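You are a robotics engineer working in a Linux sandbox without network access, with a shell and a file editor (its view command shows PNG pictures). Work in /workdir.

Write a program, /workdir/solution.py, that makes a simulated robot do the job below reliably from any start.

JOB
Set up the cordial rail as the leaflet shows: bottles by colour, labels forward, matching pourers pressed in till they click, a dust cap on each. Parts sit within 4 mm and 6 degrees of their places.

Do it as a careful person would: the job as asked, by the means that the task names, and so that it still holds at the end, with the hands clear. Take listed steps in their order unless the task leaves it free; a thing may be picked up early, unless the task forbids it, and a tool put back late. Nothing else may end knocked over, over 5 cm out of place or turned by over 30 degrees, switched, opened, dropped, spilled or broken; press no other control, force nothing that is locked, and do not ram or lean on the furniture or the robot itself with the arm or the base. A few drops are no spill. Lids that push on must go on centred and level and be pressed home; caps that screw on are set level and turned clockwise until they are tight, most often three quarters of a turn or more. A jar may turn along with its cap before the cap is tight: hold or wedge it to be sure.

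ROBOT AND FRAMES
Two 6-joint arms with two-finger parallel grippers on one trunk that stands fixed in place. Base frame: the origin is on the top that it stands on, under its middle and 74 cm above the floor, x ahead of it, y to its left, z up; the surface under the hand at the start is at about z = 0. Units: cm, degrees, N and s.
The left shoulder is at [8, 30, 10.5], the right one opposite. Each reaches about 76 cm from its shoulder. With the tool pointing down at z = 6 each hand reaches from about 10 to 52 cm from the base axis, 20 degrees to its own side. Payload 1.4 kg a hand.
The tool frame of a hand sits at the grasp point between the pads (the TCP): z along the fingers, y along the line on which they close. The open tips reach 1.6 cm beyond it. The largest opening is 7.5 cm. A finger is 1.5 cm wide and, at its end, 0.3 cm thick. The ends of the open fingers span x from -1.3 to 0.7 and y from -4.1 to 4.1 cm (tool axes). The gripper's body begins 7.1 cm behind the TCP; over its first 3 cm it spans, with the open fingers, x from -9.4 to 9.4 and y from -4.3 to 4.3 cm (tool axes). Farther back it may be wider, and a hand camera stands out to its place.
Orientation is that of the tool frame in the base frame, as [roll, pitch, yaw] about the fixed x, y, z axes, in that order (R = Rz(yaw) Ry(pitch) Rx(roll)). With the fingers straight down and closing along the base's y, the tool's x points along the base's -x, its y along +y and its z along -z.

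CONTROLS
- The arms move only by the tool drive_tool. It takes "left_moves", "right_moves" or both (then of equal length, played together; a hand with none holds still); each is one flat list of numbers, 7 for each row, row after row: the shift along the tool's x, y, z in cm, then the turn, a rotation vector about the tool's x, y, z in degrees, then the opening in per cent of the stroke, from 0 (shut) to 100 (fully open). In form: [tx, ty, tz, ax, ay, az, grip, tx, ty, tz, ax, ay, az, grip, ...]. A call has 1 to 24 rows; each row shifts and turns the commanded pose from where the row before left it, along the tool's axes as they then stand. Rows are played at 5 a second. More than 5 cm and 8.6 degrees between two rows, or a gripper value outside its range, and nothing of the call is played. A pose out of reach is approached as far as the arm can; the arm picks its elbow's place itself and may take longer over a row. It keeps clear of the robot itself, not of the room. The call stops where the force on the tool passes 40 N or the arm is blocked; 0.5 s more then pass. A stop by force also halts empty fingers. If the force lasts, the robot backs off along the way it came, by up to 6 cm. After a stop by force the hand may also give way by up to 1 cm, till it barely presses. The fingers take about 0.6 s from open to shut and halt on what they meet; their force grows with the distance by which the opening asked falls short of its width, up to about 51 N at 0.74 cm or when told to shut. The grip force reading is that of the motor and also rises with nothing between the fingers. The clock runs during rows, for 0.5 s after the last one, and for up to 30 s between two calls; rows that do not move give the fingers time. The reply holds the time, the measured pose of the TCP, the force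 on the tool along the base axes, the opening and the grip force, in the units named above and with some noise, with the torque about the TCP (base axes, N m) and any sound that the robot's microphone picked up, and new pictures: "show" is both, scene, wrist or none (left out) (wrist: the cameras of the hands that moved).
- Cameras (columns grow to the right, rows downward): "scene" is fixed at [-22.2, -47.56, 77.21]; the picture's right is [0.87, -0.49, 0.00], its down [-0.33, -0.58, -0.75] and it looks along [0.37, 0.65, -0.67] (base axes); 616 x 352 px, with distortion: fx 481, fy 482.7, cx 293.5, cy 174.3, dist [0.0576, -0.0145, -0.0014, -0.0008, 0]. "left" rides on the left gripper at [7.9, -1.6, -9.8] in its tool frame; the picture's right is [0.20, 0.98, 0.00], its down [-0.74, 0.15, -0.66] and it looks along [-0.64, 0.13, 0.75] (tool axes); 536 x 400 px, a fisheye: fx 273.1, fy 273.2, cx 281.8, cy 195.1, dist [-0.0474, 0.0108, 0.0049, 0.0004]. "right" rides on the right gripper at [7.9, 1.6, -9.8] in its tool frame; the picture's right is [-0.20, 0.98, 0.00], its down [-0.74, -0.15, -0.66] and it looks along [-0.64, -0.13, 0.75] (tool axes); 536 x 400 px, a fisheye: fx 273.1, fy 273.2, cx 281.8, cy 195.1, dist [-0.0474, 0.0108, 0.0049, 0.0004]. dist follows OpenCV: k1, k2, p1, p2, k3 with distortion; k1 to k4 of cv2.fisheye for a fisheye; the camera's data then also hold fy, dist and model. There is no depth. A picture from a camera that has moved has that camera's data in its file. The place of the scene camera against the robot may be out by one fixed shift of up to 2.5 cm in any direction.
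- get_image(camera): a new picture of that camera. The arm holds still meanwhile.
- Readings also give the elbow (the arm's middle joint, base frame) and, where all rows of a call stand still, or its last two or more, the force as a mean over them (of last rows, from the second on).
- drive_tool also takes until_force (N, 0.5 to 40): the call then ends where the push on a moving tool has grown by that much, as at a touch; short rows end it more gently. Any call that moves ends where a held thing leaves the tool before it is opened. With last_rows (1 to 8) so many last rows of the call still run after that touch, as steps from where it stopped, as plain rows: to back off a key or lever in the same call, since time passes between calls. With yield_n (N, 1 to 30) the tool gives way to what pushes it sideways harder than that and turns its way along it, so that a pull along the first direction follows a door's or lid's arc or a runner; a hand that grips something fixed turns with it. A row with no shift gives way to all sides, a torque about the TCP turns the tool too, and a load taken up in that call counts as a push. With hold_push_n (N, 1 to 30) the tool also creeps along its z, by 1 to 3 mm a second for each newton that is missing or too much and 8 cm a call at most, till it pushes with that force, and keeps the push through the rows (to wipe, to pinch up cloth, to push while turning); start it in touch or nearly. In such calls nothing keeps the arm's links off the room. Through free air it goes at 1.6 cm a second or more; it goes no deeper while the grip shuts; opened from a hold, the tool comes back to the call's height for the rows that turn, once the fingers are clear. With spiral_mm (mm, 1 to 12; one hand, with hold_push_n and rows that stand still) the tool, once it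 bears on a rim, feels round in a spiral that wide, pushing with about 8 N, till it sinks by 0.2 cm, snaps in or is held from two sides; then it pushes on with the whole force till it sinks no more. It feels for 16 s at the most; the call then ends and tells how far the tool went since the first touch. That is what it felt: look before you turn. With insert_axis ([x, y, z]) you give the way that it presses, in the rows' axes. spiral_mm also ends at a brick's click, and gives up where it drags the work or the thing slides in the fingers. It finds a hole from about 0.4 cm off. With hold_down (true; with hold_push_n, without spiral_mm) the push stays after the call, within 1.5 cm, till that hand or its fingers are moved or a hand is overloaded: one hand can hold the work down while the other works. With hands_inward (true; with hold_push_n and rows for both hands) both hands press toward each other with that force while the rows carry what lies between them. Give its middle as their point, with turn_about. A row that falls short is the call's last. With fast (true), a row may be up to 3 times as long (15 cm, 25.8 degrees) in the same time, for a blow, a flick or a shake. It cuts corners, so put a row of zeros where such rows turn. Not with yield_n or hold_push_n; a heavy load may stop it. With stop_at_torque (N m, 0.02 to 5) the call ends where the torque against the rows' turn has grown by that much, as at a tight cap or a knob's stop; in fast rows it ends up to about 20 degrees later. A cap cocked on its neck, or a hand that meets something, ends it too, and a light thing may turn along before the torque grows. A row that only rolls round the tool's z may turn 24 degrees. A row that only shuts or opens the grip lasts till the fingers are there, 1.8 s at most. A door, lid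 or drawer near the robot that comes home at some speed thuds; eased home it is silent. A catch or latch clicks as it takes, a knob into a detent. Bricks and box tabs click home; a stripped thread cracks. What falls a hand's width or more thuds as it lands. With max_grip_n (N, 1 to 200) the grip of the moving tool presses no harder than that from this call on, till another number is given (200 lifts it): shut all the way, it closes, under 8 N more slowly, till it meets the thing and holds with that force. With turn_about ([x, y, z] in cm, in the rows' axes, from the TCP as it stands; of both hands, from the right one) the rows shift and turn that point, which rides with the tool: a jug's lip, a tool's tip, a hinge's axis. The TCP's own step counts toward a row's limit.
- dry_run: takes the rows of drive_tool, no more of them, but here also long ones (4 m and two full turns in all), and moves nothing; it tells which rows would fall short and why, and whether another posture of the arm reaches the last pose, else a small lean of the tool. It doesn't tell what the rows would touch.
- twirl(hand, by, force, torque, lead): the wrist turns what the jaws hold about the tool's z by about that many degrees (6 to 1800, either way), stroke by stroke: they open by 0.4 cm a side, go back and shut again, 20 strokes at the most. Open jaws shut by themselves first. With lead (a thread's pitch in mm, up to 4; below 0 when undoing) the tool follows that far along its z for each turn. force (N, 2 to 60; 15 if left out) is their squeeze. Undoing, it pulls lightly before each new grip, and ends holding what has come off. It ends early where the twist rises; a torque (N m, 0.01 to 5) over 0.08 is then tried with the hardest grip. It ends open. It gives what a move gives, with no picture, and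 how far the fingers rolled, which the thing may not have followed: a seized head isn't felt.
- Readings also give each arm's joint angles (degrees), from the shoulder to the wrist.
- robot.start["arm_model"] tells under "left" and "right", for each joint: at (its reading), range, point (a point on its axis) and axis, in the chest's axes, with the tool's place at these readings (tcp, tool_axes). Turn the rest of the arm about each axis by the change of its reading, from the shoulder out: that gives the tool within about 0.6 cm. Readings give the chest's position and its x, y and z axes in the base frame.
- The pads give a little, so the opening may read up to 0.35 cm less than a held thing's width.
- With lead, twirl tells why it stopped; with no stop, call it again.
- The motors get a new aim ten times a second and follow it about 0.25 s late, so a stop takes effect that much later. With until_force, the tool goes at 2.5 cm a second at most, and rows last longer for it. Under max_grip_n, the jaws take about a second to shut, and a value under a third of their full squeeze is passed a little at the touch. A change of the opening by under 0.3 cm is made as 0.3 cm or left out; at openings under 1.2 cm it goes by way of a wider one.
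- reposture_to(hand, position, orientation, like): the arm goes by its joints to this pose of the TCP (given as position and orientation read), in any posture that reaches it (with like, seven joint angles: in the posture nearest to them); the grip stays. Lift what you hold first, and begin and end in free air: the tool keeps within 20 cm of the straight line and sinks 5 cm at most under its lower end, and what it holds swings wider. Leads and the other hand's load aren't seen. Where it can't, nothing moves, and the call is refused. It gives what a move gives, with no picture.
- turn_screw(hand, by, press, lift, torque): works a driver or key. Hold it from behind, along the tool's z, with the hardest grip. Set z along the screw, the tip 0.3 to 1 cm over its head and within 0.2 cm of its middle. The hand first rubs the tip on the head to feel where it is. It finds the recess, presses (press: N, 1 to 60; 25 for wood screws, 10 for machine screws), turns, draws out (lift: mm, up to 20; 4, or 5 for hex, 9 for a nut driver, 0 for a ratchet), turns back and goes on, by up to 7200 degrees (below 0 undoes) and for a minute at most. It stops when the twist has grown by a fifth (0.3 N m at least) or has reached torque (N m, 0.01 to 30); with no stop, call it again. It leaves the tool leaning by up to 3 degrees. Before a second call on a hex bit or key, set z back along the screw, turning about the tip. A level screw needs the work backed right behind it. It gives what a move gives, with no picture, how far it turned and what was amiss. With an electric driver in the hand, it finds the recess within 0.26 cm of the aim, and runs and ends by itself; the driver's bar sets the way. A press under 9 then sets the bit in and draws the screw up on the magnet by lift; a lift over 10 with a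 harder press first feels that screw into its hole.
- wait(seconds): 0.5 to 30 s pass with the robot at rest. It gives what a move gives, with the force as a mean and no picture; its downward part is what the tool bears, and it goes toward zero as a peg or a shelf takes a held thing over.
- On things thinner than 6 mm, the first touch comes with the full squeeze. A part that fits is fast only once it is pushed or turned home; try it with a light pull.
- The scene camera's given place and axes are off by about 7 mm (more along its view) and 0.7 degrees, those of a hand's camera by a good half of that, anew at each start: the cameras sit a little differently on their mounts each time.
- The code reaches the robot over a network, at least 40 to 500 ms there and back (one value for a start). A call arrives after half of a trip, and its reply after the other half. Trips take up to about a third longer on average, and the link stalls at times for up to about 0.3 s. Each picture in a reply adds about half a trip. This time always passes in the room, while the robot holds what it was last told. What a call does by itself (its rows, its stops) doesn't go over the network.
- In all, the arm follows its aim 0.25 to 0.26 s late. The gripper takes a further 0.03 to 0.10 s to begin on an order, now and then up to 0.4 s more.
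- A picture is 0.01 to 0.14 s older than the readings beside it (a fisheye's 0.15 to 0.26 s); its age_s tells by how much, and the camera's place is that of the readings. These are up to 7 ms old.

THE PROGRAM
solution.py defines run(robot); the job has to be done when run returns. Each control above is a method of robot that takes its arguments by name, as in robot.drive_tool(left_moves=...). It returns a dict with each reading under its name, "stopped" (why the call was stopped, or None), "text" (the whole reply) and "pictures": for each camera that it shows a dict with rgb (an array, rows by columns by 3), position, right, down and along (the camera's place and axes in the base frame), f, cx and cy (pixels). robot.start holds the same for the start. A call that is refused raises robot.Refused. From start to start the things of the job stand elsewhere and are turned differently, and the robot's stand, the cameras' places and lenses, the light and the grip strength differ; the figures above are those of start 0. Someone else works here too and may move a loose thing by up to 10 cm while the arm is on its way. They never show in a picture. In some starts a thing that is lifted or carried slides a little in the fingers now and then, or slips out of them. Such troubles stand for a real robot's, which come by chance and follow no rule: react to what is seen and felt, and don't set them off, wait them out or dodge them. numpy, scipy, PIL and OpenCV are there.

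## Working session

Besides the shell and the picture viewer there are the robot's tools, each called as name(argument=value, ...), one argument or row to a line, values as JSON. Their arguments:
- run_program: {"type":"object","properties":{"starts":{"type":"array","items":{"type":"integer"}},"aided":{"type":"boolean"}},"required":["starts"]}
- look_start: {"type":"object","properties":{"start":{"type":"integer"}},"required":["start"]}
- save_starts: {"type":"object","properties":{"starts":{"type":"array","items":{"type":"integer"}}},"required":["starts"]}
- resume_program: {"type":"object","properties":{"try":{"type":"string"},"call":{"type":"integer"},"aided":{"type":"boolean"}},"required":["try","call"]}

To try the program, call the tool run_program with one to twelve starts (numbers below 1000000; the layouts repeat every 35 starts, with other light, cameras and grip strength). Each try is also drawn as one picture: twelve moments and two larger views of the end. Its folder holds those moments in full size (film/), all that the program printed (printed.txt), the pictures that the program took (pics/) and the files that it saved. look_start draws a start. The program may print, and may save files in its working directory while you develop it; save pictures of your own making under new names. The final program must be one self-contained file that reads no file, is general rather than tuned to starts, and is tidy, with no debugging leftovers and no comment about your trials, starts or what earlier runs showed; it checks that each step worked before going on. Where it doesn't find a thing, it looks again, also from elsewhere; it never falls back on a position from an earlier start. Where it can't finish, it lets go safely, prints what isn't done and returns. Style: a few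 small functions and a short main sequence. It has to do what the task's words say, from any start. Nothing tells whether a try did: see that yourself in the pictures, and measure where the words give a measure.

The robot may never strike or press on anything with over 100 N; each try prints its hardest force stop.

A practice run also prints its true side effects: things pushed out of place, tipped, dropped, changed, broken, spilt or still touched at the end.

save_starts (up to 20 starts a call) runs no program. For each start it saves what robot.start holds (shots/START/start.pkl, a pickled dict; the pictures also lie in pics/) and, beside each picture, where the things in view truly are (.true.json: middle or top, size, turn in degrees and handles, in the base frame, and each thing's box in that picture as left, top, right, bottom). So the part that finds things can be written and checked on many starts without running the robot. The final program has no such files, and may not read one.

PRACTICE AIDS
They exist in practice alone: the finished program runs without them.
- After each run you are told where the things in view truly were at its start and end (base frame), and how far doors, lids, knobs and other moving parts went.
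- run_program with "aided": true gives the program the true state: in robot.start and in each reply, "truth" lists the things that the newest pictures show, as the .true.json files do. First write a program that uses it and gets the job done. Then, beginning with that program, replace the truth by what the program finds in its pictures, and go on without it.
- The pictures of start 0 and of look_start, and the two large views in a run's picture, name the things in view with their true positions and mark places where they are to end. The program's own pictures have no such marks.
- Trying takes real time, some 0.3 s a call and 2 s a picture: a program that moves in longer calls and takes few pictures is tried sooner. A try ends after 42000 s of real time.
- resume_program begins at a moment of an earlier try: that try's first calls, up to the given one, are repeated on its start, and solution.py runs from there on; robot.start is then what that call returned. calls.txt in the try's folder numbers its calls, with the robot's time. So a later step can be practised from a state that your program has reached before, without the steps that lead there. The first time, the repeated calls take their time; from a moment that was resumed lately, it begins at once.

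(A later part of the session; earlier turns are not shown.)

run_program(
  starts=[350,385,420,453,488,352,358,359,360],
  aided=true,
)

```text
start 350: the program ran to its end; ended at 5895 s after 2564 calls; force stops 0; side effects: none; picture: runs/048_start350/film.png
truly, at the start (base frame, cm): cherry cordial bottle middle [23.0, 60.1, 8.3], turned 82.0 degrees; lemon cordial bottle middle [7.3, 50.7, 8.3], turned -171.0 degrees; black dust cap middle [15.3, -11.4, 3.4], turned 71.0 degrees; mint cordial bottle middle [8.7, 59.5, 8.3], turned -173.0 degrees; black dust cap middle [1.1, 16.3, 2.6], turned 75.0 degrees; violet cordial bottle middle [30.8, 54.1, 8.3], turned 99.0 degrees; black dust cap middle [9.2, -12.3, 3.4], turned -91.0 degrees; red pourer middle [20.4, -6.6, 4.8], turned -91.0 degrees; yellow pourer middle [26.6, 0.5, 1.5], turned 69.0 degrees; green pourer middle [20.2, -12.6, 4.8], turned -91.0 degrees; purple pourer middle [36.1, -7.1, 1.5], turned 75.0 degrees; leaflet middle [45.2, 20.3, 13.3], turned -84.0 degrees; pourer holder middle [17.8, -9.5, 1.5], turned -91.0 degrees
truly, at the end (base frame, cm): cherry cordial bottle middle [20.9, 37.7, 8.8], turned -89.0 degrees; black dust cap middle [21.0, 20.7, 20.8], turned 39.0 degrees; lemon cordial bottle middle [20.9, 29.0, 8.8], turned -88.0 degrees; black dust cap middle [20.8, 29.0, 20.8], turned 156.0 degrees; mint cordial bottle middle [21.0, 20.8, 8.8], turned -93.0 degrees; black dust cap middle [21.1, 12.6, 20.8], turned 96.0 degrees; violet cordial bottle middle [21.1, 12.5, 8.8], turned -90.0 degrees; black dust cap middle [20.9, 37.7, 20.8], turned 29.0 degrees; red pourer middle [20.9, 37.7, 18.8], turned -4.0 degrees; yellow pourer middle [20.9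, 29.0, 18.8], turned -80.0 degrees; green pourer middle [21.0, 20.8, 18.8], turned -121.0 degrees; purple pourer middle [21.1, 12.5, 18.8], turned -88.0 degrees
stopped in row 10 (left hand): the held thing left the tool | the green bottle is not where it was | stopped in row 10 (right hand): the held thing left the tool x2 | the yellow pourer cannot be set down as it is held x4 | the left arm finds no free way x7 | While freeing the hands: stopped in row 11 (right hand): the held thing left the tool | While freeing the hands: stopped in row 19 (right hand): the held thing left the tool | stopped in row 14 (right hand): the held thing left the tool | Not done: the pourer of the yellow cordial

start 385: the program ran to its end; ended at 4659 s after 2247 calls; force stops 0; side effects: none; picture: runs/048_start385/film.png
truly, at the start (base frame, cm): cherry cordial bottle middle [23.0, 60.1, 8.3], turned 82.0 degrees; lemon cordial bottle middle [7.3, 50.7, 8.3], turned -171.0 degrees; black dust cap middle [15.3, -11.4, 3.4], turned 71.0 degrees; mint cordial bottle middle [8.7, 59.5, 8.3], turned -173.0 degrees; black dust cap middle [1.1, 16.3, 2.6], turned 75.0 degrees; violet cordial bottle middle [30.8, 54.1, 8.3], turned 99.0 degrees; black dust cap middle [9.2, -12.3, 3.4], turned -91.0 degrees; red pourer middle [20.4, -6.6, 4.8], turned -91.0 degrees; yellow pourer middle [26.6, 0.5, 1.5], turned 69.0 degrees; green pourer middle [20.2, -12.6, 4.8], turned -91.0 degrees; purple pourer middle [36.1, -7.1, 1.5], turned 75.0 degrees; leaflet middle [45.2, 20.3, 13.3], turned -84.0 degrees; pourer holder middle [17.8, -9.5, 1.5], turned -91.0 degrees
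truly, at the end (base frame, cm): cherry cordial bottle middle [21.2, 37.8, 8.8], turned -92.0 degrees; black dust cap middle [21.0, 20.9, 20.9], turned 50.0 degrees; lemon cordial bottle middle [21.1, 29.1, 8.8], turned -89.0 degrees; black dust cap middle [21.0, 29.1, 20.8], turned -118.0 degrees; mint cordial bottle middle [20.9, 20.8, 8.8], turned -91.0 degrees; black dust cap middle [21.1, 12.4, 20.8], turned 6.0 degrees; violet cordial bottle middle [21.1, 12.3, 8.8], turned -90.0 degrees; black dust cap middle [21.2, 37.8, 20.8], turned 31.0 degrees; red pourer middle [21.2, 37.8, 18.8], turned 3.0 degrees; yellow pourer middle [21.1, 29.1, 18.8], turned -77.0 degrees; green pourer middle [20.9, 20.8, 18.8], turned -101.0 degrees; purple pourer middle [21.1, 12.3, 18.8], turned -101.0 degrees
the right arm fell short | a pose is out of reach x2 | stopped in row 7 (right hand): the held thing left the tool | the yellow pourer is not where it was | stopped in row 23 (right hand): the held thing left the tool | the left arm finds no free way x3 | the cap is not where it was | The rail is set up.

start 420: the program ran to its end; ended at 5431 s after 2753 calls; force stops 0; side effects: none; picture: runs/048_start420/film.png
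truly, at the start (base frame, cm): cherry cordial bottle middle [23.0, 60.1, 8.3], turned 82.0 degrees; black dust cap middle [6.5, 14.3, 2.6], turned 86.0 degrees; lemon cordial bottle middle [7.3, 50.7, 8.3], turned -171.0 degrees; black dust cap middle [15.3, -11.4, 3.4], turned 71.0 degrees; mint cordial bottle middle [8.7, 59.5, 8.3], turned -173.0 degrees; black dust cap middle [1.1, 16.3, 2.6], turned 75.0 degrees; violet cordial bottle middle [30.8, 54.1, 8.3], turned 99.0 degrees; black dust cap middle [9.2, -12.3, 3.4], turned -91.0 degrees; red pourer middle [20.4, -6.6, 4.8], turned -91.0 degrees; yellow pourer middle [26.6, 0.5, 1.5], turned 69.0 degrees; green pourer middle [20.2, -12.6, 4.8], turned -91.0 degrees; purple pourer middle [36.1, -7.1, 1.5], turned 75.0 degrees; leaflet middle [45.2, 20.3, 13.3], turned -84.0 degrees; pourer holder middle [17.8, -9.5, 1.5], turned -91.0 degrees
truly, at the end (base frame, cm): cherry cordial bottle middle [20.8, 37.6, 8.8], turned -90.0 degrees; black dust cap middle [20.9, 20.7, 20.8], turned 43.0 degrees; lemon cordial bottle middle [21.0, 29.1, 8.8], turned -89.0 degrees; black dust cap middle [20.9, 12.4, 20.8], turned 115.0 degrees; mint cordial bottle middle [20.9, 20.6, 8.8], turned -89.0 degrees; black dust cap middle [41.0, -19.2, 0.9], turned -6.0 degrees; violet cordial bottle middle [20.9, 12.4, 8.8], turned -90.0 degrees; black dust cap middle [20.8, 37.7, 20.8], turned 42.0 degrees; red pourer middle [20.8, 37.6, 18.8], turned 12.0 degrees; yellow pourer middle [21.0, 29.1, 18.8], turned -119.0 degrees; green pourer middle [20.9, 20.6, 18.8], turned -110.0 degrees; purple pourer middle [20.9, 12.4, 18.8], turned -94.0 degrees
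a pose is out of reach | the left arm finds no free way x9 | the cap is not where it was | Not done: the cap of the yellow cordial

start 453: the program ran to its end; ended at 6609 s after 2755 calls; force stops 0; side effects: none; picture: runs/048_start453/film.png
truly, at the start (base frame, cm): cherry cordial bottle middle [17.7, 5.2, 8.3], turned 23.0 degrees; black dust cap middle [5.6, -49.3, 3.4], turned -79.0 degrees; lemon cordial bottle middle [-13.2, -8.0, 8.3], turned -153.0 degrees; black dust cap middle [0.7, -68.6, 2.6], turned -34.0 degrees; mint cordial bottle middle [-3.8, 9.8, 8.3], turned -60.0 degrees; black dust cap middle [-0.3, -49.4, 3.4], turned -73.0 degrees; violet cordial bottle middle [20.9, -4.7, 8.3], turned -156.0 degrees; black dust cap middle [4.0, -55.7, 3.4], turned -2.0 degrees; red pourer middle [11.5, -48.2, 4.8], turned -79.0 degrees; yellow pourer middle [24.4, -49.1, 1.5], turned -180.0 degrees; green pourer middle [12.6, -54.1, 4.8], turned -79.0 degrees; purple pourer middle [18.3, -67.5, 1.5], turned -61.0 degrees; leaflet middle [42.5, -16.1, 13.3], turned -91.0 degrees; pourer holder middle [9.6, -51.6, 1.5], turned -79.0 degrees
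truly, at the end (base frame, cm): cherry cordial bottle middle [16.1, -12.5, 8.8], turned -89.0 degrees; black dust cap middle [15.8, -29.2, 20.8], turned -62.0 degrees; lemon cordial bottle middle [18.3, 4.5, 8.3], turned -113.0 degrees; mint cordial bottle middle [15.8, -29.2, 8.8], turned -91.0 degrees; black dust cap middle [16.1, -12.4, 20.8], turned 154.0 degrees; violet cordial bottle middle [16.2, -37.6, 8.8], turned -91.0 degrees; black dust cap middle [16.2, -37.5, 20.8], turned -97.0 degrees; red pourer middle [16.1, -12.5, 18.8], turned 0.0 degrees; yellow pourer middle [24.4, -49.1, 1.5], turned -180.0 degrees; green pourer middle [15.8, -29.2, 18.8], turned 137.0 degrees; purple pourer middle [16.2, -37.6, 18.8], turned 135.0 degrees
the purple bottle cannot be looked at | While freeing the hands: the right arm finds no free way | While freeing the hands: the right arm fell short x15 | the left hand is held up | the right arm finds no free way x2 | the right arm fell short x14 | While freeing the hands: the left arm fell short x2 | Not done: the bottle of the yellow cordial, the pourer of the yellow cordial, the cap of the yellow cordial

start 488: the program ran to its end; ended at 6374 s after 2624 calls; force stops 0; side effects: none; picture: runs/048_start488/film.png
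truly, at the start (base frame, cm): cherry cordial bottle middle [17.7, 5.2, 8.3], turned 23.0 degrees; black dust cap middle [5.6, -49.3, 3.4], turned -79.0 degrees; lemon cordial bottle middle [-13.2, -8.0, 8.3], turned -153.0 degrees; black dust cap middle [0.7, -68.6, 2.6], turned -34.0 degrees; mint cordial bottle middle [-3.8, 9.8, 8.3], turned -60.0 degrees; black dust cap middle [-0.3, -49.4, 3.4], turned -73.0 degrees; violet cordial bottle middle [20.9, -4.7, 8.3], turned -156.0 degrees; black dust cap middle [4.0, -55.7, 3.4], turned -2.0 degrees; red pourer middle [11.5, -48.2, 4.8], turned -79.0 degrees; yellow pourer middle [24.4, -49.1, 1.5], turned -180.0 degrees; green pourer middle [12.6, -54.1, 4.8], turned -79.0 degrees; purple pourer middle [18.3, -67.5, 1.5], turned -61.0 degrees; leaflet middle [42.5, -16.1, 13.3], turned -91.0 degrees; pourer holder middle [9.6, -51.6, 1.5], turned -79.0 degrees
truly, at the end (base frame, cm): cherry cordial bottle middle [16.2, -12.3, 8.8], turned -88.0 degrees; black dust cap middle [15.8, -20.7, 20.8], turned 136.0 degrees; lemon cordial bottle middle [15.8, -20.7, 8.8], turned -91.0 degrees; black dust cap middle [16.1, -12.2, 20.8], turned 84.0 degrees; mint cordial bottle middle [16.2, -29.0, 8.8], turned -89.0 degrees; black dust cap middle [16.2, -29.0, 20.8], turned -19.0 degrees; violet cordial bottle middle [16.0, -37.6, 8.8], turned -90.0 degrees; black dust cap middle [16.1, -37.6, 20.8], turned -147.0 degrees; red pourer middle [16.2, -12.3, 18.8], turned 8.0 degrees; yellow pourer middle [15.8, -20.7, 18.8], turned 30.0 degrees; green pourer middle [16.2, -29.0, 18.8], turned 136.0 degrees; purple pourer middle [16.0, -37.6, 18.8], turned 114.0 degrees
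the right arm finds no free way x2 | the left hand is held up x2 | the yellow bottle is not where it was | The rail is set up.

start 352: the program ran to its end; ended at 2984 s after 1417 calls; force stops 0; side effects: none; picture: runs/048_start352/film.png
truly, at the start (base frame, cm): cherry cordial bottle middle [47.6, 41.9, 8.3], turned 17.0 degrees; black dust cap middle [23.9, -22.4, 3.4], turned -92.0 degrees; lemon cordial bottle middle [22.6, 11.3, 8.3], turned -112.0 degrees; black dust cap middle [43.7, -36.0, 2.6], turned 9.0 degrees; mint cordial bottle middle [19.7, 35.7, 8.3], turned -81.0 degrees; black dust cap middle [20.3, -21.8, 3.4], turned -80.0 degrees; violet cordial bottle middle [34.2, 34.7, 8.3], turned 32.0 degrees; black dust cap middle [20.3, -35.1, 2.6], turned 85.0 degrees; red pourer middle [29.9, -22.6, 4.8], turned -92.0 degrees; yellow pourer middle [36.1, -16.6, 1.5], turned -135.0 degrees; green pourer middle [32.7, -33.6, 1.5], turned -12.0 degrees; purple pourer middle [42.1, -26.8, 1.5], turned -18.0 degrees; pourer holder middle [27.3, -25.5, 1.5], turned -92.0 degrees; leaflet middle [60.1, -1.5, 13.3], turned -84.0 degrees
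truly, at the end (base frame, cm): cherry cordial bottle middle [36.1, 17.5, 8.8], turned -91.0 degrees; black dust cap middle [36.1, 9.1, 20.8], turned -86.0 degrees; lemon cordial bottle middle [36.1, 9.0, 8.8], turned -89.0 degrees; black dust cap middle [35.9, 0.8, 20.8], turned 51.0 degrees; mint cordial bottle middle [36.0, 0.9, 8.8], turned -91.0 degrees; black dust cap middle [36.0, 17.5, 20.9], turned -88.0 degrees; violet cordial bottle middle [36.0, -7.6, 8.8], turned -91.0 degrees; black dust cap middle [36.1, -7.5, 20.9], turned -149.0 degrees; red pourer middle [36.1, 17.5, 18.8], turned -92.0 degrees; yellow pourer middle [36.1, 9.0, 18.8], turned 122.0 degrees; green pourer middle [36.0, 0.9, 18.8], turned -148.0 degrees; purple pourer middle [36.0, -7.6, 18.8], turned -147.0 degrees
The rail is set up.

start 358: the program ran to its end; ended at 2873 s after 1411 calls; force stops 0; side effects: none; picture: runs/048_start358/film.png
truly, at the start (base frame, cm): cherry cordial bottle middle [57.3, 32.0, 8.3], turned 60.0 degrees; black dust cap middle [29.8, -20.3, 3.4], turned 73.0 degrees; lemon cordial bottle middle [22.2, 6.6, 8.3], turned 34.0 degrees; black dust cap middle [22.2, -39.7, 2.6], turned 90.0 degrees; mint cordial bottle middle [27.2, 39.5, 8.3], turned -80.0 degrees; black dust cap middle [26.5, -8.9, 0.9], turned -22.0 degrees; violet cordial bottle middle [46.9, 24.8, 8.3], turned -117.0 degrees; red pourer middle [35.8, -18.9, 4.8], turned -110.0 degrees; yellow pourer middle [43.9, -16.5, 1.5], turned 147.0 degrees; green pourer middle [39.7, -37.2, 1.5], turned 6.0 degrees; purple pourer middle [51.0, -29.3, 1.5], turned -55.0 degrees; pourer holder middle [32.4, -20.8, 1.5], turned -110.0 degrees; leaflet middle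 [62.1, 4.7, 13.3], turned -91.0 degrees
truly, at the end (base frame, cm): cherry cordial bottle middle [35.8, 17.8, 8.8], turned -91.0 degrees; black dust cap middle [35.8, 9.3, 20.8], turned 50.0 degrees; lemon cordial bottle middle [35.9, 9.3, 8.8], turned -90.0 degrees; black dust cap middle [36.0, -7.5, 20.8], turned -125.0 degrees; mint cordial bottle middle [35.9, 1.0, 8.8], turned -90.0 degrees; black dust cap middle [35.9, 1.0, 20.8], turned 5.0 degrees; violet cordial bottle middle [36.1, -7.4, 8.8], turned -91.0 degrees; black dust cap middle [35.7, 17.8, 20.8], turned -24.0 degrees; red pourer middle [35.8, 17.8, 18.8], turned -57.0 degrees; yellow pourer middle [35.9, 9.3, 18.8], turned 123.0 degrees; green pourer middle [35.9, 1.0, 18.8], turned -130.0 degrees; purple pourer middle [36.1, -7.4, 18.8], turned -178.0 degrees
stopped in row 10 (left hand): the held thing left the tool | The rail is set up.

start 359: the program ran to its end; ended at 3449 s after 1656 calls; force stops 0; side effects: none; picture: runs/048_start359/film.png
truly, at the start (base frame, cm): cherry cordial bottle middle [76.0, 29.0, 8.3], turned 130.0 degrees; black dust cap middle [12.7, -6.4, 3.4], turned 179.0 degrees; lemon cordial bottle middle [52.8, 41.3, 8.3], turned 14.0 degrees; black dust cap middle [3.6, -15.3, 0.9], turned -58.0 degrees; mint cordial bottle middle [46.9, 49.0, 8.3], turned -23.0 degrees; black dust cap middle [17.6, 15.8, 2.6], turned -4.0 degrees; violet cordial bottle middle [51.3, 29.6, 8.3], turned 40.0 degrees; black dust cap middle [6.5, -7.8, 3.4], turned -151.0 degrees; red pourer middle [20.8, -7.8, 1.5], turned -23.0 degrees; yellow pourer middle [30.5, -9.9, 1.5], turned 29.0 degrees; green pourer middle [11.9, -17.3, 4.8],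 turned -151.0 degrees; purple pourer middle [14.6, -22.1, 4.8], turned -151.0 degrees; pourer holder middle [13.3, -13.7, 1.5], turned -151.0 degrees; leaflet middle [62.5, -1.7, 13.3], turned -135.0 degrees
truly, at the end (base frame, cm): cherry cordial bottle middle [48.4, 18.9, 8.8], turned -135.0 degrees; black dust cap middle [36.9, 6.9, 20.8], turned 31.0 degrees; lemon cordial bottle middle [42.4, 12.9, 8.8], turned -134.0 degrees; black dust cap middle [30.7, 0.7, 20.8], turned 112.0 degrees; mint cordial bottle middle [36.8, 6.8, 8.8], turned -135.0 degrees; black dust cap middle [42.5, 12.8, 20.8], turned 63.0 degrees; violet cordial bottle middle [30.7, 0.7, 8.8], turned -134.0 degrees; black dust cap middle [48.4, 18.8, 20.8], turned -53.0 degrees; red pourer middle [48.4, 18.9, 18.8], turned -117.0 degrees; yellow pourer middle [42.4, 12.9, 18.8], turned -86.0 degrees; green pourer middle [36.8, 6.8, 18.8], turned -71.0 degrees; purple pourer middle [30.7, 0.7, 18.8], turned -53.0 degrees
a pose is out of reach | stopped in row 13 (right hand): the held thing left the tool | The rail is set up.

start 360: the program ran to its end; ended at 2525 s after 1284 calls; force stops 0; side effects: none; picture: runs/048_start360/film.png
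truly, at the start (base frame, cm): cherry cordial bottle middle [47.0, 12.6, 8.3], turned -49.0 degrees; black dust cap middle [32.1, -55.6, 3.4], turned 82.0 degrees; lemon cordial bottle middle [25.0, -10.2, 8.3], turned 99.0 degrees; black dust cap middle [15.7, -65.6, 2.6], turned 37.0 degrees; mint cordial bottle middle [32.3, 10.5, 8.3], turned 59.0 degrees; black dust cap middle [24.7, -45.0, 2.6], turned 58.0 degrees; violet cordial bottle middle [45.2, -4.8, 8.3], turned -109.0 degrees; black dust cap middle [21.3, -65.1, 2.6], turned 119.0 degrees; red pourer middle [36.5, -53.0, 4.8], turned -90.0 degrees; yellow pourer middle [47.9, -55.9, 1.5], turned 71.0 degrees; green pourer middle [36.7, -65.3, 1.5], turned -18.0 degrees; purple pourer middle [47.1, -61.8, 1.5], turned 59.0 degrees; pourer holder middle [34.0, -56.0, 1.5], turned -90.0 degrees; scrap tray middle [35.0, 71.0, 1.3], turned -90.0 degrees
truly, at the end (base frame, cm): cherry cordial bottle middle [36.0, -12.5, 8.8], turned -90.0 degrees; black dust cap middle [36.0, -12.5, 20.8], turned 128.0 degrees; lemon cordial bottle middle [35.9, -20.9, 8.8], turned -90.0 degrees; black dust cap middle [35.9, -37.7, 20.9], turned 125.0 degrees; mint cordial bottle middle [36.1, -29.3, 8.8], turned -93.0 degrees; black dust cap middle [36.0, -20.9, 20.8], turned 155.0 degrees; violet cordial bottle middle [36.0, -37.7, 8.8], turned -89.0 degrees; black dust cap middle [36.0, -29.3, 20.9], turned -150.0 degrees; red pourer middle [36.0, -12.5, 18.8], turned -17.0 degrees; yellow pourer middle [35.9, -20.9, 18.8], turned -156.0 degrees; green pourer middle [36.1, -29.3, 18.8], turned -151.0 degrees; purple pourer middle [36.0, -37.7, 18.8], turned -178.0 degrees
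The rail is set up.
```

```bash
cd /workdir && ls runs | tail -30 && wc -l p/*.py && cat p/f_move.py
```

```text
042_start330
043_start335
043_start336
043_start337
043_start338
043_start339
043_start340
043_start341
043_start342
043_start418
044_start1008
044_start1009
044_start1010
044_start1011
044_start1012
044_start1013
044_start1014
044_start1015
044_start1016
046_start1015
047_start1015
048_start350
048_start352
048_start358
048_start359
048_start360
048_start385
048_start420
048_start453
048_start488
   202 p/a_geom.py
   185 p/b_arm.py
   149 p/c_view.py
   258 p/d_see.py
   191 p/e_find.py
   209 p/f_move.py
   234 p/g_choose.py
   227 p/h_handle.py
   262 p/i_main.py
    12 p/x_caps.py
    21 p/x_dry.py
    21 p/x_fric.py
    14 p/x_mid.py
    11 p/x_run.py
     6 p/x_survey.py
    60 p/x_tap.py
  2062 total


# ---------------------------------------------------------------- keeping clear

PARKED, LEANING_AWAY = (35, -50, 116, -6, 0, 0), (115, 15, 45, 0, 0, 0)
CLEAR_SIGHT = unit(np.array([0, -0.35, 1]))
# Where the robot will not let a hand come, to keep clear of its own body.
KEEP_OUT = [rod((0, 0, 0), (0, 0, 5), 5.3)] + [Solid(shift(x, y), half, radius) for x, y, _ in BASES.values()
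                                               for half, radius in (((3.8, 10.2, 7.1), 1.1), ((0, 0, 15.5), 6.2))]


class Bench:
    """The arms and all that is known about the table."""

    def __init__(self, robot):
        self.arms = [Arm(robot, name, self) for name in BASES]
        self.fixtures, self.things, self.cramped, self.tries, self.busy = {}, [], [], [], self.arms[0]
        self.views, self.looks = deque(maxlen=30), 0

    def solids(self, *ignored):
        """All that stands in the room, but for some things and what is carried."""
        carried = [arm.held for arm in self.arms]
        return robot_solids() + [solid for thing in (*self.fixtures.values(), *self.things)
                                 if thing not in ignored and thing.base not in carried for solid in thing.solids()]


def limbs(arm, joints):
    """Solids round an arm in a posture, and round what it carries."""
    frames = links(arm.base, joints)
    shoulder, elbow, wrist = (frame[:3, 3] for frame in frames[1:4])
    palm, fingers, camera = apply(frames[6], ((-CRANK, 0, -6), (-1, 0, -1.5), (10, 0, -11)))
    return ([rod(shoulder, elbow, 7.5), rod(elbow, wrist, 7), rod(wrist, palm, 8), rod(palm, fingers, 3.5), rod(palm, camera, 3.5)]
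            + [solid for thing in arm.bench.things if thing.base is arm.held for solid in thing.solids()])


def unsure_zones(bench):
    return [rod(thing.middle * (1, 1, -4), thing.middle * (1, 1, 2), 9) for thing in bench.things if thing.unsure]


def obstacles(bench, *ignored):
    return KEEP_OUT + bench.solids(*ignored)


def clearance(arm, joints, solids, gap, thing=None, in_hand=None, floor=0.0):
    """For each posture, the least room between the arm, with a thing in its hand, and the solids or the table."""
    frames, balls = links(arm.base, joints), body_balls(arm.name, gap)
    parts = [(frames[index], own) for index, own in balls.items()] + ([(frames[6] @ in_hand, thing.balls())] if thing else [])
    room = np.full(len(joints), 10.0)
    for frame, own in parts if len(joints) else ():
        middle = own[:, :3].mean(0)
        middles, span = apply(frame, middle)[:, 0], (norm(own[:, :3] - middle, axis=1) + own[:, 3]).max()
        centres = apply(frame, own[:, :3])
        room = np.minimum(room, (centres[..., Z] - own[:, 3]).min(1) - floor)
        for solid in solids:
            near = solid.distance(middles) - span < room
            if near.any():
                room[near] = np.minimum(room[near], (solid.distance(centres[near]) - own[:, 3]).min(1))
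    return room


def waypoints(arm, ends, count):
    """Random postures about and above the way between two, with the hand tilted much as it is on that way."""
    noise = RANDOM.normal((0, -0.6, -0.6, 0, 0, 0), (0.8, 1, 1, 0.6, 0.3, 0.4), (count, 6)) * RANDOM.uniform(3, 40, (count, 1))
    noise[:, 3] -= noise[:, 1] + noise[:, 2]
    nodes = ends[0] + RANDOM.uniform(-0.4, 1.4, (count, 1)).clip(0, 1) * (ends[1] - ends[0]) + noise
    return nodes.clip(LOWEST + arm.offsets + 4, HIGHEST + arm.offsets - 4)


def route(arm, goal):
    """Postures that lead to a goal with as much room as can be had, and keep a held bottle about upright."""
    ends, groups = np.array([arm.joints, goal]), (arm.bench.solids(), KEEP_OUT, unsure_zones(arm.bench), limbs(arm.other, arm.other.joints))

    def rooms(joints):
        return np.array([clearance(arm, joints, solids, arm.gap, arm.held, arm.in_hand) for solids in groups if solids])

    def margin(joints):
        free, near_ends = rooms(joints), (end_rooms[:, None] - 0.25 + 0.2 * cdist(joints * LEVERS, ends * LEVERS)).min(-1)
        allowed = arm.leeway(joints) >= min(0, arm.leeway(ends).min())
        if arm.held and arm.held.kind == "bottle":
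            upright = (links(arm.base, np.vstack([ends, joints]))[-1] @ arm.in_hand)[:, Z, Z]
            allowed &= upright[2:] > upright[:2].min() - 0.08
        return np.where(allowed, np.where(free < near_ends, free, np.inf).min(0), -9)

    end_rooms = rooms(ends)
    for least in (5, 3.5, 3, 2.5, 2, 1.6, 1.3, 1.1, 1):
        nodes = waypoints(arm, ends, 600)
        path = shortest_path(np.vstack([ends, nodes[margin(nodes) > least][:90]]),
                             lambda a, b: margin(refined((a, b), 1.0)).min() > least)
        if path is not None:
            return path
    raise Setback(f"the {arm.name} arm finds no free way")


def shortest_path(nodes, is_free):
    """The way from the first node to the second; edges are checked when it would take them, and doubted beside blocked ones."""
    apart = cdist(nodes * LEVERS, nodes * LEVERS)
    lengths, checked = apart + 4, set()
    for _ in range(200):
        before = dijkstra(lengths, indices=1, return_predecessors=True)[1]
        if before[0] < 0:
            break
        path = [0]
        while path[-1] != 1:
            path.append(before[path[-1]])
        for edge in sorted(set(zip(path, path[1:])) - checked, key=min):
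            if not is_free(*nodes[list(edge)]):
                doubt = 1 + 0.15 * np.exp(-np.maximum.outer(*apart[list(edge)]) / 15)
                lengths *= doubt * doubt.T
                lengths[edge] = lengths[edge[::-1]] = 0
                break
            checked.add(edge)
        else:
            return nodes[path[1:]]
    return None


def mirrored(arm, joints):
    side = np.sign(arm.base[Y])
    return np.multiply(joints, (side, 1, 1, 1, side, side))


def park(arm, *coming):
    """Folds an arm over its base, or leans it away if the other one needs that room now or in a coming posture."""
    room = clearance(arm.other, np.array([arm.other.joints, *coming]), limbs(arm, mirrored(arm, PARKED)), arm.other.gap, floor=-9)
    posture = mirrored(arm, PARKED if room.min() > 2 else LEANING_AWAY)
    if np.abs(arm.joints - posture).max() > 10:
        arm.follow(route(arm, posture))


def travel(arm, joints, looks=()):
    """Goes to a posture; so many cm before it, it looks whether the loose things are still where they were."""
    if not arm.other.held:
        park(arm.other, joints)
    path = refined(np.vstack([arm.joints, route(arm, joints)]), 1.0)
    steps = norm(np.diff(links(arm.base, path)[-1][:, :3, 3], axis=0), axis=1)
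    *legs, last = np.split(path, np.searchsorted(np.cumsum(steps), steps.sum() - np.array(looks)))
    for leg in filter(len, legs):
        arm.follow(leg)
        watch(look(arm))
    arm.follow(last, pace=2.5 if arm.held else 3.5)
    arm.take_command()


def back_off(arm, solids):
    """Draws a hand a little way back from where it is, by the way with the most room."""
    ways = unit(RANDOM.normal(0, 0.7, (150, 3)) - arm.tool[:3, Z])
    paths = joints_for(arm.base, shift(*np.multiply.outer(ways.T, np.arange(1, 6))) @ arm.tool)
    usable = arm.leeway(paths).min(1) > min(0, arm.leeway(arm.joints))
    room = clearance(arm, paths[usable].reshape(-1, 6), solids, arm.gap, arm.held, arm.in_hand)
    costs = np.exp(-room).reshape(-1, 5).mean(1) - 0.3 * ways[usable] @ (UP if arm.held else -arm.tool[:3, Z])
    if usable.any():
        arm.follow(paths[usable][costs.argmin()], pace=1.0)


def look(arm):
    view = View(arm, arm.robot.get_image(camera=arm.name)["pictures"][arm.name]["rgb"])
    arm.bench.views.append(view)
    arm.bench.looks += 1
    return view


def watch(view):
    bench, other = view.arm.bench, limbs(view.arm.other, view.arm.other.joints)
    for thing in bench.things:
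        if not thing.place and not thing.unsure and gone(thing, view, obstacles(bench, thing) + unsure_zones(bench) + other):
            thing.unsure, thing.since = True, view.number
            raise Setback(f"the {thing.name} is no longer where it was")


def viewpoint(arm, things, dislike):
    """The cost of the best posture for a look at some things, and that posture; dislike rates the directions to the eye."""
    axes = np.vstack([apply(thing.pose, np.outer(np.linspace(-0.5, thing.length, 4), UP)) for thing in things])
    points, mask = np.vstack(axes[:, None] + ring(2.2, 0, np.arange(0, 360, 120))), open_pixels(arm, arm.gap)
    other = limbs(arm.other, arm.other.joints if arm.other.held else mirrored(arm.other, PARKED))
    best = RANDOM.uniform(LOWEST, HIGHEST, (250, 6))
    for spread in (40, 15, 8, 4):
        joints = np.vstack([best, RANDOM.normal(best.repeat(100, 0), spread)])
        joints = joints[arm.leeway(joints) > 4]
        cameras = links(arm.base, joints)[-1] @ arm.mount
        eyes, sights = cameras[:, :3, 3], cameras[:, :3, 3] - axes.mean(0)
        cost = (np.abs(norm(sights, axis=1) - 20) + 0.06 * norm((joints - arm.joints) * LEVERS, axis=1) + dislike(unit(sights))
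                + 80 * (1 + (unit(sights) * (cameras[:, :3, :3] @ CLEAR_SIGHT)).sum(1)))
        few = cost.argsort()[:300]
        covered = sample(mask, project(arm.lens, apply(inv(cameras[few]), points))) == 0
        for solid in arm.bench.solids(*things) + other[:5]:
            covered |= solid.hides(points, eyes[few, None])
        room = clearance(arm, joints[few], obstacles(arm.bench) + unsure_zones(arm.bench) + other, arm.gap)
        cost = cost[few] + 80 * covered.mean(1) + 100 * (4 - room).clip(0)
        best = joints[few[cost.argsort()[:30]]]
    return cost.min(), best[0]


def look_at(bench, things, earlier):
    """A free hand's picture of things, across the earlier ones or else across a lying thing; a label's edge is to show."""
    def dislike(sights):
        cost = 60 * (sights[:, Z] - (0.38 if things[0].middle[Z] > 7 else 0.75)) ** 2
        if things[0].kind == "bottle":
            x, y, _ = (sights @ things[0].pose[:3, :3]).T
            cost += np.abs(np.abs(angle_of(y, x)) - 52) / 3
        if not things[0].upright and not earlier:
            cost += 150 * (sights @ things[0].pose[:3, Z]) ** 2
        return cost + sum(30 * (unit(sights[:, :2]) @ unit((view.eye - things[0].middle)[:2])) ** 2 for view in earlier[-1:])

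    options = [(*viewpoint(arm, things, dislike), arm) for arm in bench.arms if not arm.held]
    cost, joints, arm = min(options, key=lambda option: option[0])
    if cost > 250:
        raise Setback(f"the {things[0].name} cannot be looked at")
    travel(arm, joints)
    return look(arm)
```

```bash
cd /workdir && cat n.py short.py mk.sh fin.py ed.py; cat p/i_main.py
```

```text
exec(open('/workdir/dev.py').read()); ALL()
notes_of(sys.argv[1],*map(int,sys.argv[2:4]),tags=sys.argv[4:] or None)
exec(open('/workdir/dev.py').read()); ALL()
for run in sys.argv[1:]:
    log=load5(run)[0]
    for i,(n,k,r) in enumerate(log):
        if n=='drive_tool' and (r['stopped'] or 'out of reach' in r['text']):
            h='left' if 'left_moves' in k else 'right'
            print(run,i,h,r[h+'_joint angles'],r[h+'_position'],[l[:260] for l in r['text'].split('\n') if 'out of reach' in l or 'stopped in' in l])
#!/bin/bash
# mk.sh [run state] -> practice build
cd /workdir; cat p/[a-j]_*.py p/x_tap.py p/${X:-x_run}.py > solution.py
if [ -n "$1" ]; then echo "RESUME=('$1',$2)" >> solution.py; python3 -c "
import pickle;S=pickle.load(open('runs/$1/log.pkl','rb'))[2][$2];print('resume call',S['call'],S['tag'])"; else echo "RESUME=None" >> solution.py; fi
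python3 -c "import ast;ast.parse(open('solution.py').read())"
# builds the final, self-contained solution.py from p/a..i (strips practice notes)
import glob,re,ast,collections
s=''.join(open(f).read() for f in sorted(glob.glob('/workdir/p/[a-j]_*.py')))
s=re.sub(r' +for view in views:\n +note\(.*\n','',s)
s=re.sub(r'(?m)^ +(note|state)\(.*\n','',s)
a='    work(bench)\n\n\ndef work(bench):\n'; assert a in s; s=s.replace(a,'')
T=ast.parse(s); assert not re.search(r'\b(note|state|TAP|pickle|truth|open)\(',s)
loads=collections.Counter([n.id for n in ast.walk(T) if isinstance(n,ast.Name) and isinstance(n.ctx,ast.Load)]+[n.attr for n in ast.walk(T) if isinstance(n,ast.Attribute) and isinstance(n.ctx,ast.Load)])
for n in ast.walk(T):
    if isinstance(n,(ast.FunctionDef,ast.ClassDef)) and not loads[n.name] and n.name not in('run','__init__'): print('unused def',n.name)
    if isinstance(n,ast.alias) and not loads[n.asname or n.name]: print('unused import',n.name)
    if isinstance(n,ast.Attribute) and isinstance(n.ctx,ast.Store) and not loads[n.attr]: print('unused attr',n.attr)
    if isinstance(n,ast.Name) and isinstance(n.ctx,ast.Store) and not loads[n.id] and n.id!='_': print('unused name',n.id)
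    if isinstance(n,ast.FunctionDef):
        L={m.id for m in ast.walk(n) if isinstance(m,ast.Name) and isinstance(m.ctx,ast.Load)}
        for x in {m.id for m in ast.walk(n) if isinstance(m,ast.Name) and isinstance(m.ctx,ast.Store)}|{a.arg for a in n.args.args}:
            if x not in L and x not in('_','self'): print('unused local',n.name,x)
open('/workdir/solution.py','w').write(s); open('/workdir/final.py','w').write(s)
print(len(s.split('\n')),'lines; longest',max(map(len,s.split('\n'))))
def sub(f,a,b):
    s=open(f'/workdir/p/{f}.py').read(); assert s.count(a)==1,(f,a,s.count(a)); open(f'/workdir/p/{f}.py','w').write(s.replace(a,b))
def fun(f,name,new):
    import ast
    s=open(f'/workdir/p/{f}.py').read(); L=s.split('\n'); N=[n for n in ast.walk(ast.parse(s)) if isinstance(n,(ast.FunctionDef,ast.ClassDef)) and n.name==name]; assert len(N)==1,(name,len(N)); n=N[0]
    a=min([n.lineno]+[d.lineno for d in n.decorator_list]); L[a-1:n.end_lineno]=new.strip('\n').split('\n') if new.strip() else []
    import re; open(f'/workdir/p/{f}.py','w').write(re.sub(r'\n{3,}(    (def|@))',r'\n\n\1',re.sub(r'\n{4,}','\n\n\n','\n'.join(L))))


# ---------------------------------------------------------------- the job

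SURVEY = (((-40, 103, 80, 0, -15), (95, 60, 25, -10, -45, -75)),
          ((-27, 100, 78, 25, -105), (-35, 10, 55, 100, 135)),
          ((-22, 92, 70, -28, 108), (75, 30, -15, -60)))
PARTS = [*product(("bottle", "pourer"), range(len(COLOURS)), (1,)), ("cap", DARK, len(COLOURS))]
SEATED = (0.15, 0.15, 0.4, 0.7, 0.7, 10)
TOLERANCES = {"bottle": (0.45, 0.6, 3.5), "pourer": (0.4, 0.4, 1), "cap": (0.4, 0.3, 1)}
MOST_TRIES, MOST_STEPS = 15, 90
TROUBLES = (Setback, ValueError, IndexError)  # the latter two arise where pictures give nothing to measure


def rise(arm):
    """Lifts the hand straight up over all that may stand on the table, tilting it outward as far as it must."""
    start, swing, path = arm.tool, turn(Z, arm.joints[0]), [arm.joints]
    for z in np.arange(start[Z, 3] + 1, 27):
        tools = swing @ turn(Y, -np.arange(60.0)) @ inv(swing) @ start
        tools[:, :3, 3] = *start[:2, 3], z
        joints = joints_for(arm.base, tools)
        path.append(joints[arm.leeway(joints).clip(None, 3).argmax()])
    arm.follow(path, pace=2.0)
    arm.follow([np.r_[arm.joints[0], -30, 80, 60, 0, 0], mirrored(arm, PARKED)])
    arm.take_command()


def sweep(arm, aside):
    """Pictures of all the table round an arm, from above everything on it."""
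    views = []
    for posture, swings in SURVEY:
        for swing in swings:
            arm.follow([mirrored(arm, (swing + aside, *posture))], pace=4.0)
            views.append(look(arm))
    arm.follow([mirrored(arm, PARKED)], pace=4.0)
    return views


def find_missing(bench, plan):
    for kind, colour, count in PARTS:
        count -= sum((thing.kind, thing.colour) == (kind, colour) for thing in bench.things)
        if count:
            found = find_things(plan, kind, colour, count, bench.fixtures, bench.solids())
            bench.things += [replace(thing, since=plan.views[0].number) for thing in found]


def take_stock(bench, aside):
    """Looks over the whole table, calibrates the arms on these pictures and finds everything in them."""
    for arm in bench.arms:
        rise(arm)
    for arm in bench.arms:
        arm.tip_pixels = find_fingertips(sweep(arm, aside))
    pairs = matches(bench.views)
    calibrate(bench.arms, bench.views, pairs)
    for arm in bench.arms:
        arm.table_colour = table_colour([view for view in bench.views if view.arm is arm])
    plan = Plan(list(bench.views))
    rail = find_rail(plan)
    bench.fixtures = {"rail": rail, "holder": find_holder(plan), "leaflet": find_leaflet(rail, spots(bench.views, pairs))}
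    bench.cramped = cramped(bench, places_for(bench, "bottle"))
    find_missing(bench, plan)
    if len(bench.things) < sum(count for *_, count in PARTS):
        search(bench)


def search(bench):
    """Looks over the whole table again, from other places, for what is missing or may have moved."""
    clear_hands(bench)
    bench.things = [thing for thing in bench.things if not thing.unsure]
    find_missing(bench, Plan([view for arm in bench.arms for view in sweep(arm, -RANDOM.uniform(5, 25))]))


def track_holder(bench, views):
    """Measures the holder anew if these pictures show it well, for it stands loose."""
    holder = bench.fixtures["holder"]
    seen = replace(holder, pose=shift(z=-holder.pose[Z, 3]) @ holder.pose)
    if fit(seen, views, FLAT, bench.solids(holder)).min() > 0.55:
        holder.pose = seen.pose


def examine(bench, thing):
    """Finds a loose thing anew, from nearby and from two sides."""
    thing.unsure, views = True, []
    for _ in range(3):
        views.append(look_at(bench, [thing], views))
        plan, solids = Plan(views, thing.middle[:2], (16, 16)), bench.solids(thing)
        found = find_things(plan, thing.kind, thing.colour, 1, bench.fixtures, solids, [replace(thing)])
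        note("examine", found[0] if found else thing, views[-1], len(found))
        if found:
            thing.pose = found[0].pose
        if found and len(views) > 1:
            if thing.kind == "cap" and not thing.upright:
                find_open_end(thing, views + [look_at(bench, [thing], [])], solids)
            thing.unsure, thing.since = False, views[0].number
            return track_holder(bench, views)
    search(bench)
    raise Setback(f"the {thing.name} had to be searched for")


def stack_of(bench, bottle):
    """A bottle and what has been put on it, from the bottom up."""
    return [thing for kind in BULK for thing in bench.things if thing.kind == kind and thing.base is bottle]


def misfit(thing):
    """How far a thing is from its place: sideways and upward in cm, and about its axis in degrees if it has a label."""
    off = thing.middle - replace(thing, pose=thing.place.pose).middle
    return norm(off[:2]), off[Z], abs(twist(inv(thing.place.pose) @ thing.pose)[5]) * (thing.kind == "bottle")


def judge(bench, thing, views):
    """Measures a thing against its seat and marks whether it is as it should be; tells whether it is there at all."""
    seat, seated = thing.place.seat, replace(thing, pose=thing.place.pose @ shift(z=BINDS[thing.kind] / 2))
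    share = locate(seated, [aligned(view, seat, bench.solids(seat)) for view in views], SEATED, bench.solids(thing)).mean()
    note("inspect", seated, views[-1], share, np.array(misfit(seated)), wrap(angle_of(seated.pose[Y, X], seated.pose[X, X]) + 90))
    tolerances = np.multiply(TOLERANCES[thing.kind], 1.4 if thing.done else 1)
    thing.done = share > 0.42 and np.less(misfit(seated), tolerances).all() and (thing.kind != "pourer" or thing.clicked)
    if share > 0.42:
        thing.pose = seated.pose
    return share > 0.42 or refit(thing, views[-1], LOOSE[thing.kind])


def inspect(bench, bottle):
    """Looks at a pocket from two sides, and again if something seems amiss, and judges the parts in it."""
    rail, stack, views = bench.fixtures["rail"], stack_of(bench, bottle), []
    for _ in range(2):
        for _ in range(2):
            views.append(look_at(bench, stack, views))
        fit(rail, views, (1, 1, 0.3, 0.01, 0.01, 0.3), bench.solids(rail), bottle.place.pose)
        missing = [thing for thing in stack if not judge(bench, thing, views)]
        if all(thing.done for thing in stack):
            break
    for thing in missing:
        lose(bench, thing)


def places_for(bench, kind, colours=range(len(COLOURS))):
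    """Where the things of a kind belong: bottles behind their tags, pourers in bottles of their colour, caps on pourers."""
    rail, seats = bench.fixtures["rail"], [thing for thing in bench.things if thing.place and thing.colour in colours]
    if kind == "bottle":
        return [Place(shift(0, POCKETS[rail.tags.index(colour)], POCKET_FLOOR) @ turn(Z, 180), rail, 3.0, colour) for colour in colours]
    if kind == "pourer":
        return [Place(shift(z=PLUG_HEIGHT), seat, 2.0, seat.colour) for seat in seats if seat.kind == "bottle"]
    return [Place(shift(z=CAP_HEIGHT), seat, 4.4) for seat in seats if seat.kind == "pourer"]


def first_of(bench, pairs, places):
    """Of pairs of a thing and a place, the one that is easiest now and would suffer most from waiting."""
    urgency = crowding(bench, pairs[0][0].kind, places)
    return min(pairs, key=lambda pair: min(plan_move(bench, *pair).cost, 14) + 3 * pair[0].tries - urgency[places.index(pair[1])])


def bring_out(bench, thing, places):
    """Moves a thing to a free part of the table, where it waits for its turn, if a closer look bears out the need."""
    thing.tries += 1
    examine(bench, thing)
    if boxed_in(bench, places) is thing:
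        move = plan_clearing(bench, thing) or plan_take(bench, thing, obstacles(bench, thing))
        note("move", move.thing, None, move.cost, move.arm.name, "h%g/s%g/a%.1f/b%g" % (move.grip.height, move.grip.skew, move.grip.aside, move.grip.brush), round(180 - angle_of(-move.hold[Z, X], move.hold[Z, Z]) % 360), "out")
        carry(move)


def advance(bench, kind, places):
    """Works on the thing that is easiest to bring to one of the places."""
    if any(arm.held for arm in bench.arms):
        clear_hands(bench)
    for thing in bench.things:
        if thing.unsure:
            examine(bench, thing)
    if kind == "bottle" and (thing := boxed_in(bench, places)):
        return bring_out(bench, thing, places)
    pairs = ([(thing, thing.place) for thing in bench.things if thing.place in places]
             or [(thing, place) for thing, place in product(bench.things, places)
                 if (thing.kind, thing.colour, thing.place) == (kind, place.colour, None)])
    if not pairs:
        bench.tries += places
        return search(bench)
    thing, place = first_of(bench, pairs, places)
    thing.tries += 1
    bench.tries.append(place)
    aside, high, turned = misfit(thing) if thing.place else (np.inf,) * 3
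    if not thing.place:
        examine(bench, thing)
    if kind != "bottle" and aside < 0.8:
        press(plan_in_seat(bench, thing))
    elif len(stack_of(bench, thing)) > 1:
        trim(plan_in_seat(bench, thing))
    else:
        move = plan_clearing(bench, thing) or plan_move(bench, thing, place, detours=turned > 15)
        note("move", move.thing, None, move.cost, move.arm.name, "h%g/s%g/a%.1f/b%g" % (move.grip.height, move.grip.skew, move.grip.aside, move.grip.brush), round(180 - angle_of(-move.hold[Z, X], move.hold[Z, Z]) % 360), move.place is place)
        (trim if move.place and high < 1 and turned < 15 else carry)(move)


def next_places(bench):
    """The kind of thing whose turn it is in the leaflet's order, and its places that are not right yet.

    A pocket that its neighbours would put out of reach is finished before the others are begun.
    """
    filled = [thing.place for thing in bench.things if thing.done]
    for colours, kind in product((bench.cramped, range(len(COLOURS))), BULK):
        if places := [place for place in places_for(bench, kind, colours) if place not in filled and bench.tries.count(place) < MOST_TRIES]:
            return kind, places
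    return None


def review(bench, places):
    """Inspects the pockets in which one of these places is filled."""
    for thing in bench.things:
        if thing.place in places:
            attempt(inspect, bench, thing.base)


def undone(bench):
    """The parts that are not as the leaflet shows."""
    done = [(thing.base.colour, thing.kind) for thing in bench.things if thing.done]
    return [f"the {kind} of the {name} cordial" for (colour, name), kind in product(enumerate(COLOURS), BULK) if (colour, kind) not in done]


def clear_hands(bench):
    for arm in sorted(bench.arms, key=lambda arm: not arm.held):
        if arm.held:
            put(arm)
        park(arm)


def attempt(step, bench, *arguments):
    """Takes a step; if it meets with a setback, the hands are freed for the next."""
    try:
        step(bench, *arguments)
    except TROUBLES as setback:
        print(f"Setback: {setback}")
        note("setback", None, None, str(setback))
        bench.busy.mishaps.append(bench.busy.tool)
        for arms in [*permutations((bench.busy, bench.busy.other))] * 3:
            try:
                for arm in arms:
                    recover(arm)
                return
            except TROUBLES as further:
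                print(f"While freeing the hands: {further}")


def run(robot):
    bench = Bench(robot)
    for aside in (0, -12, -24):
        if not bench.fixtures:
            attempt(take_stock, bench, aside)
    work(bench)


def work(bench):
    for _ in range(MOST_STEPS):
        if not (task := bench.fixtures and next_places(bench)):
            break
        state(bench, task[0])
        kind, places = task
        attempt(advance, bench, kind, places)
        review(bench, places)
        if not next_places(bench):
            review(bench, places_for(bench, "bottle"))
    attempt(clear_hands, bench)
    print("Not done: " + ", ".join(undone(bench)) if undone(bench) else "The rail is set up.")
```

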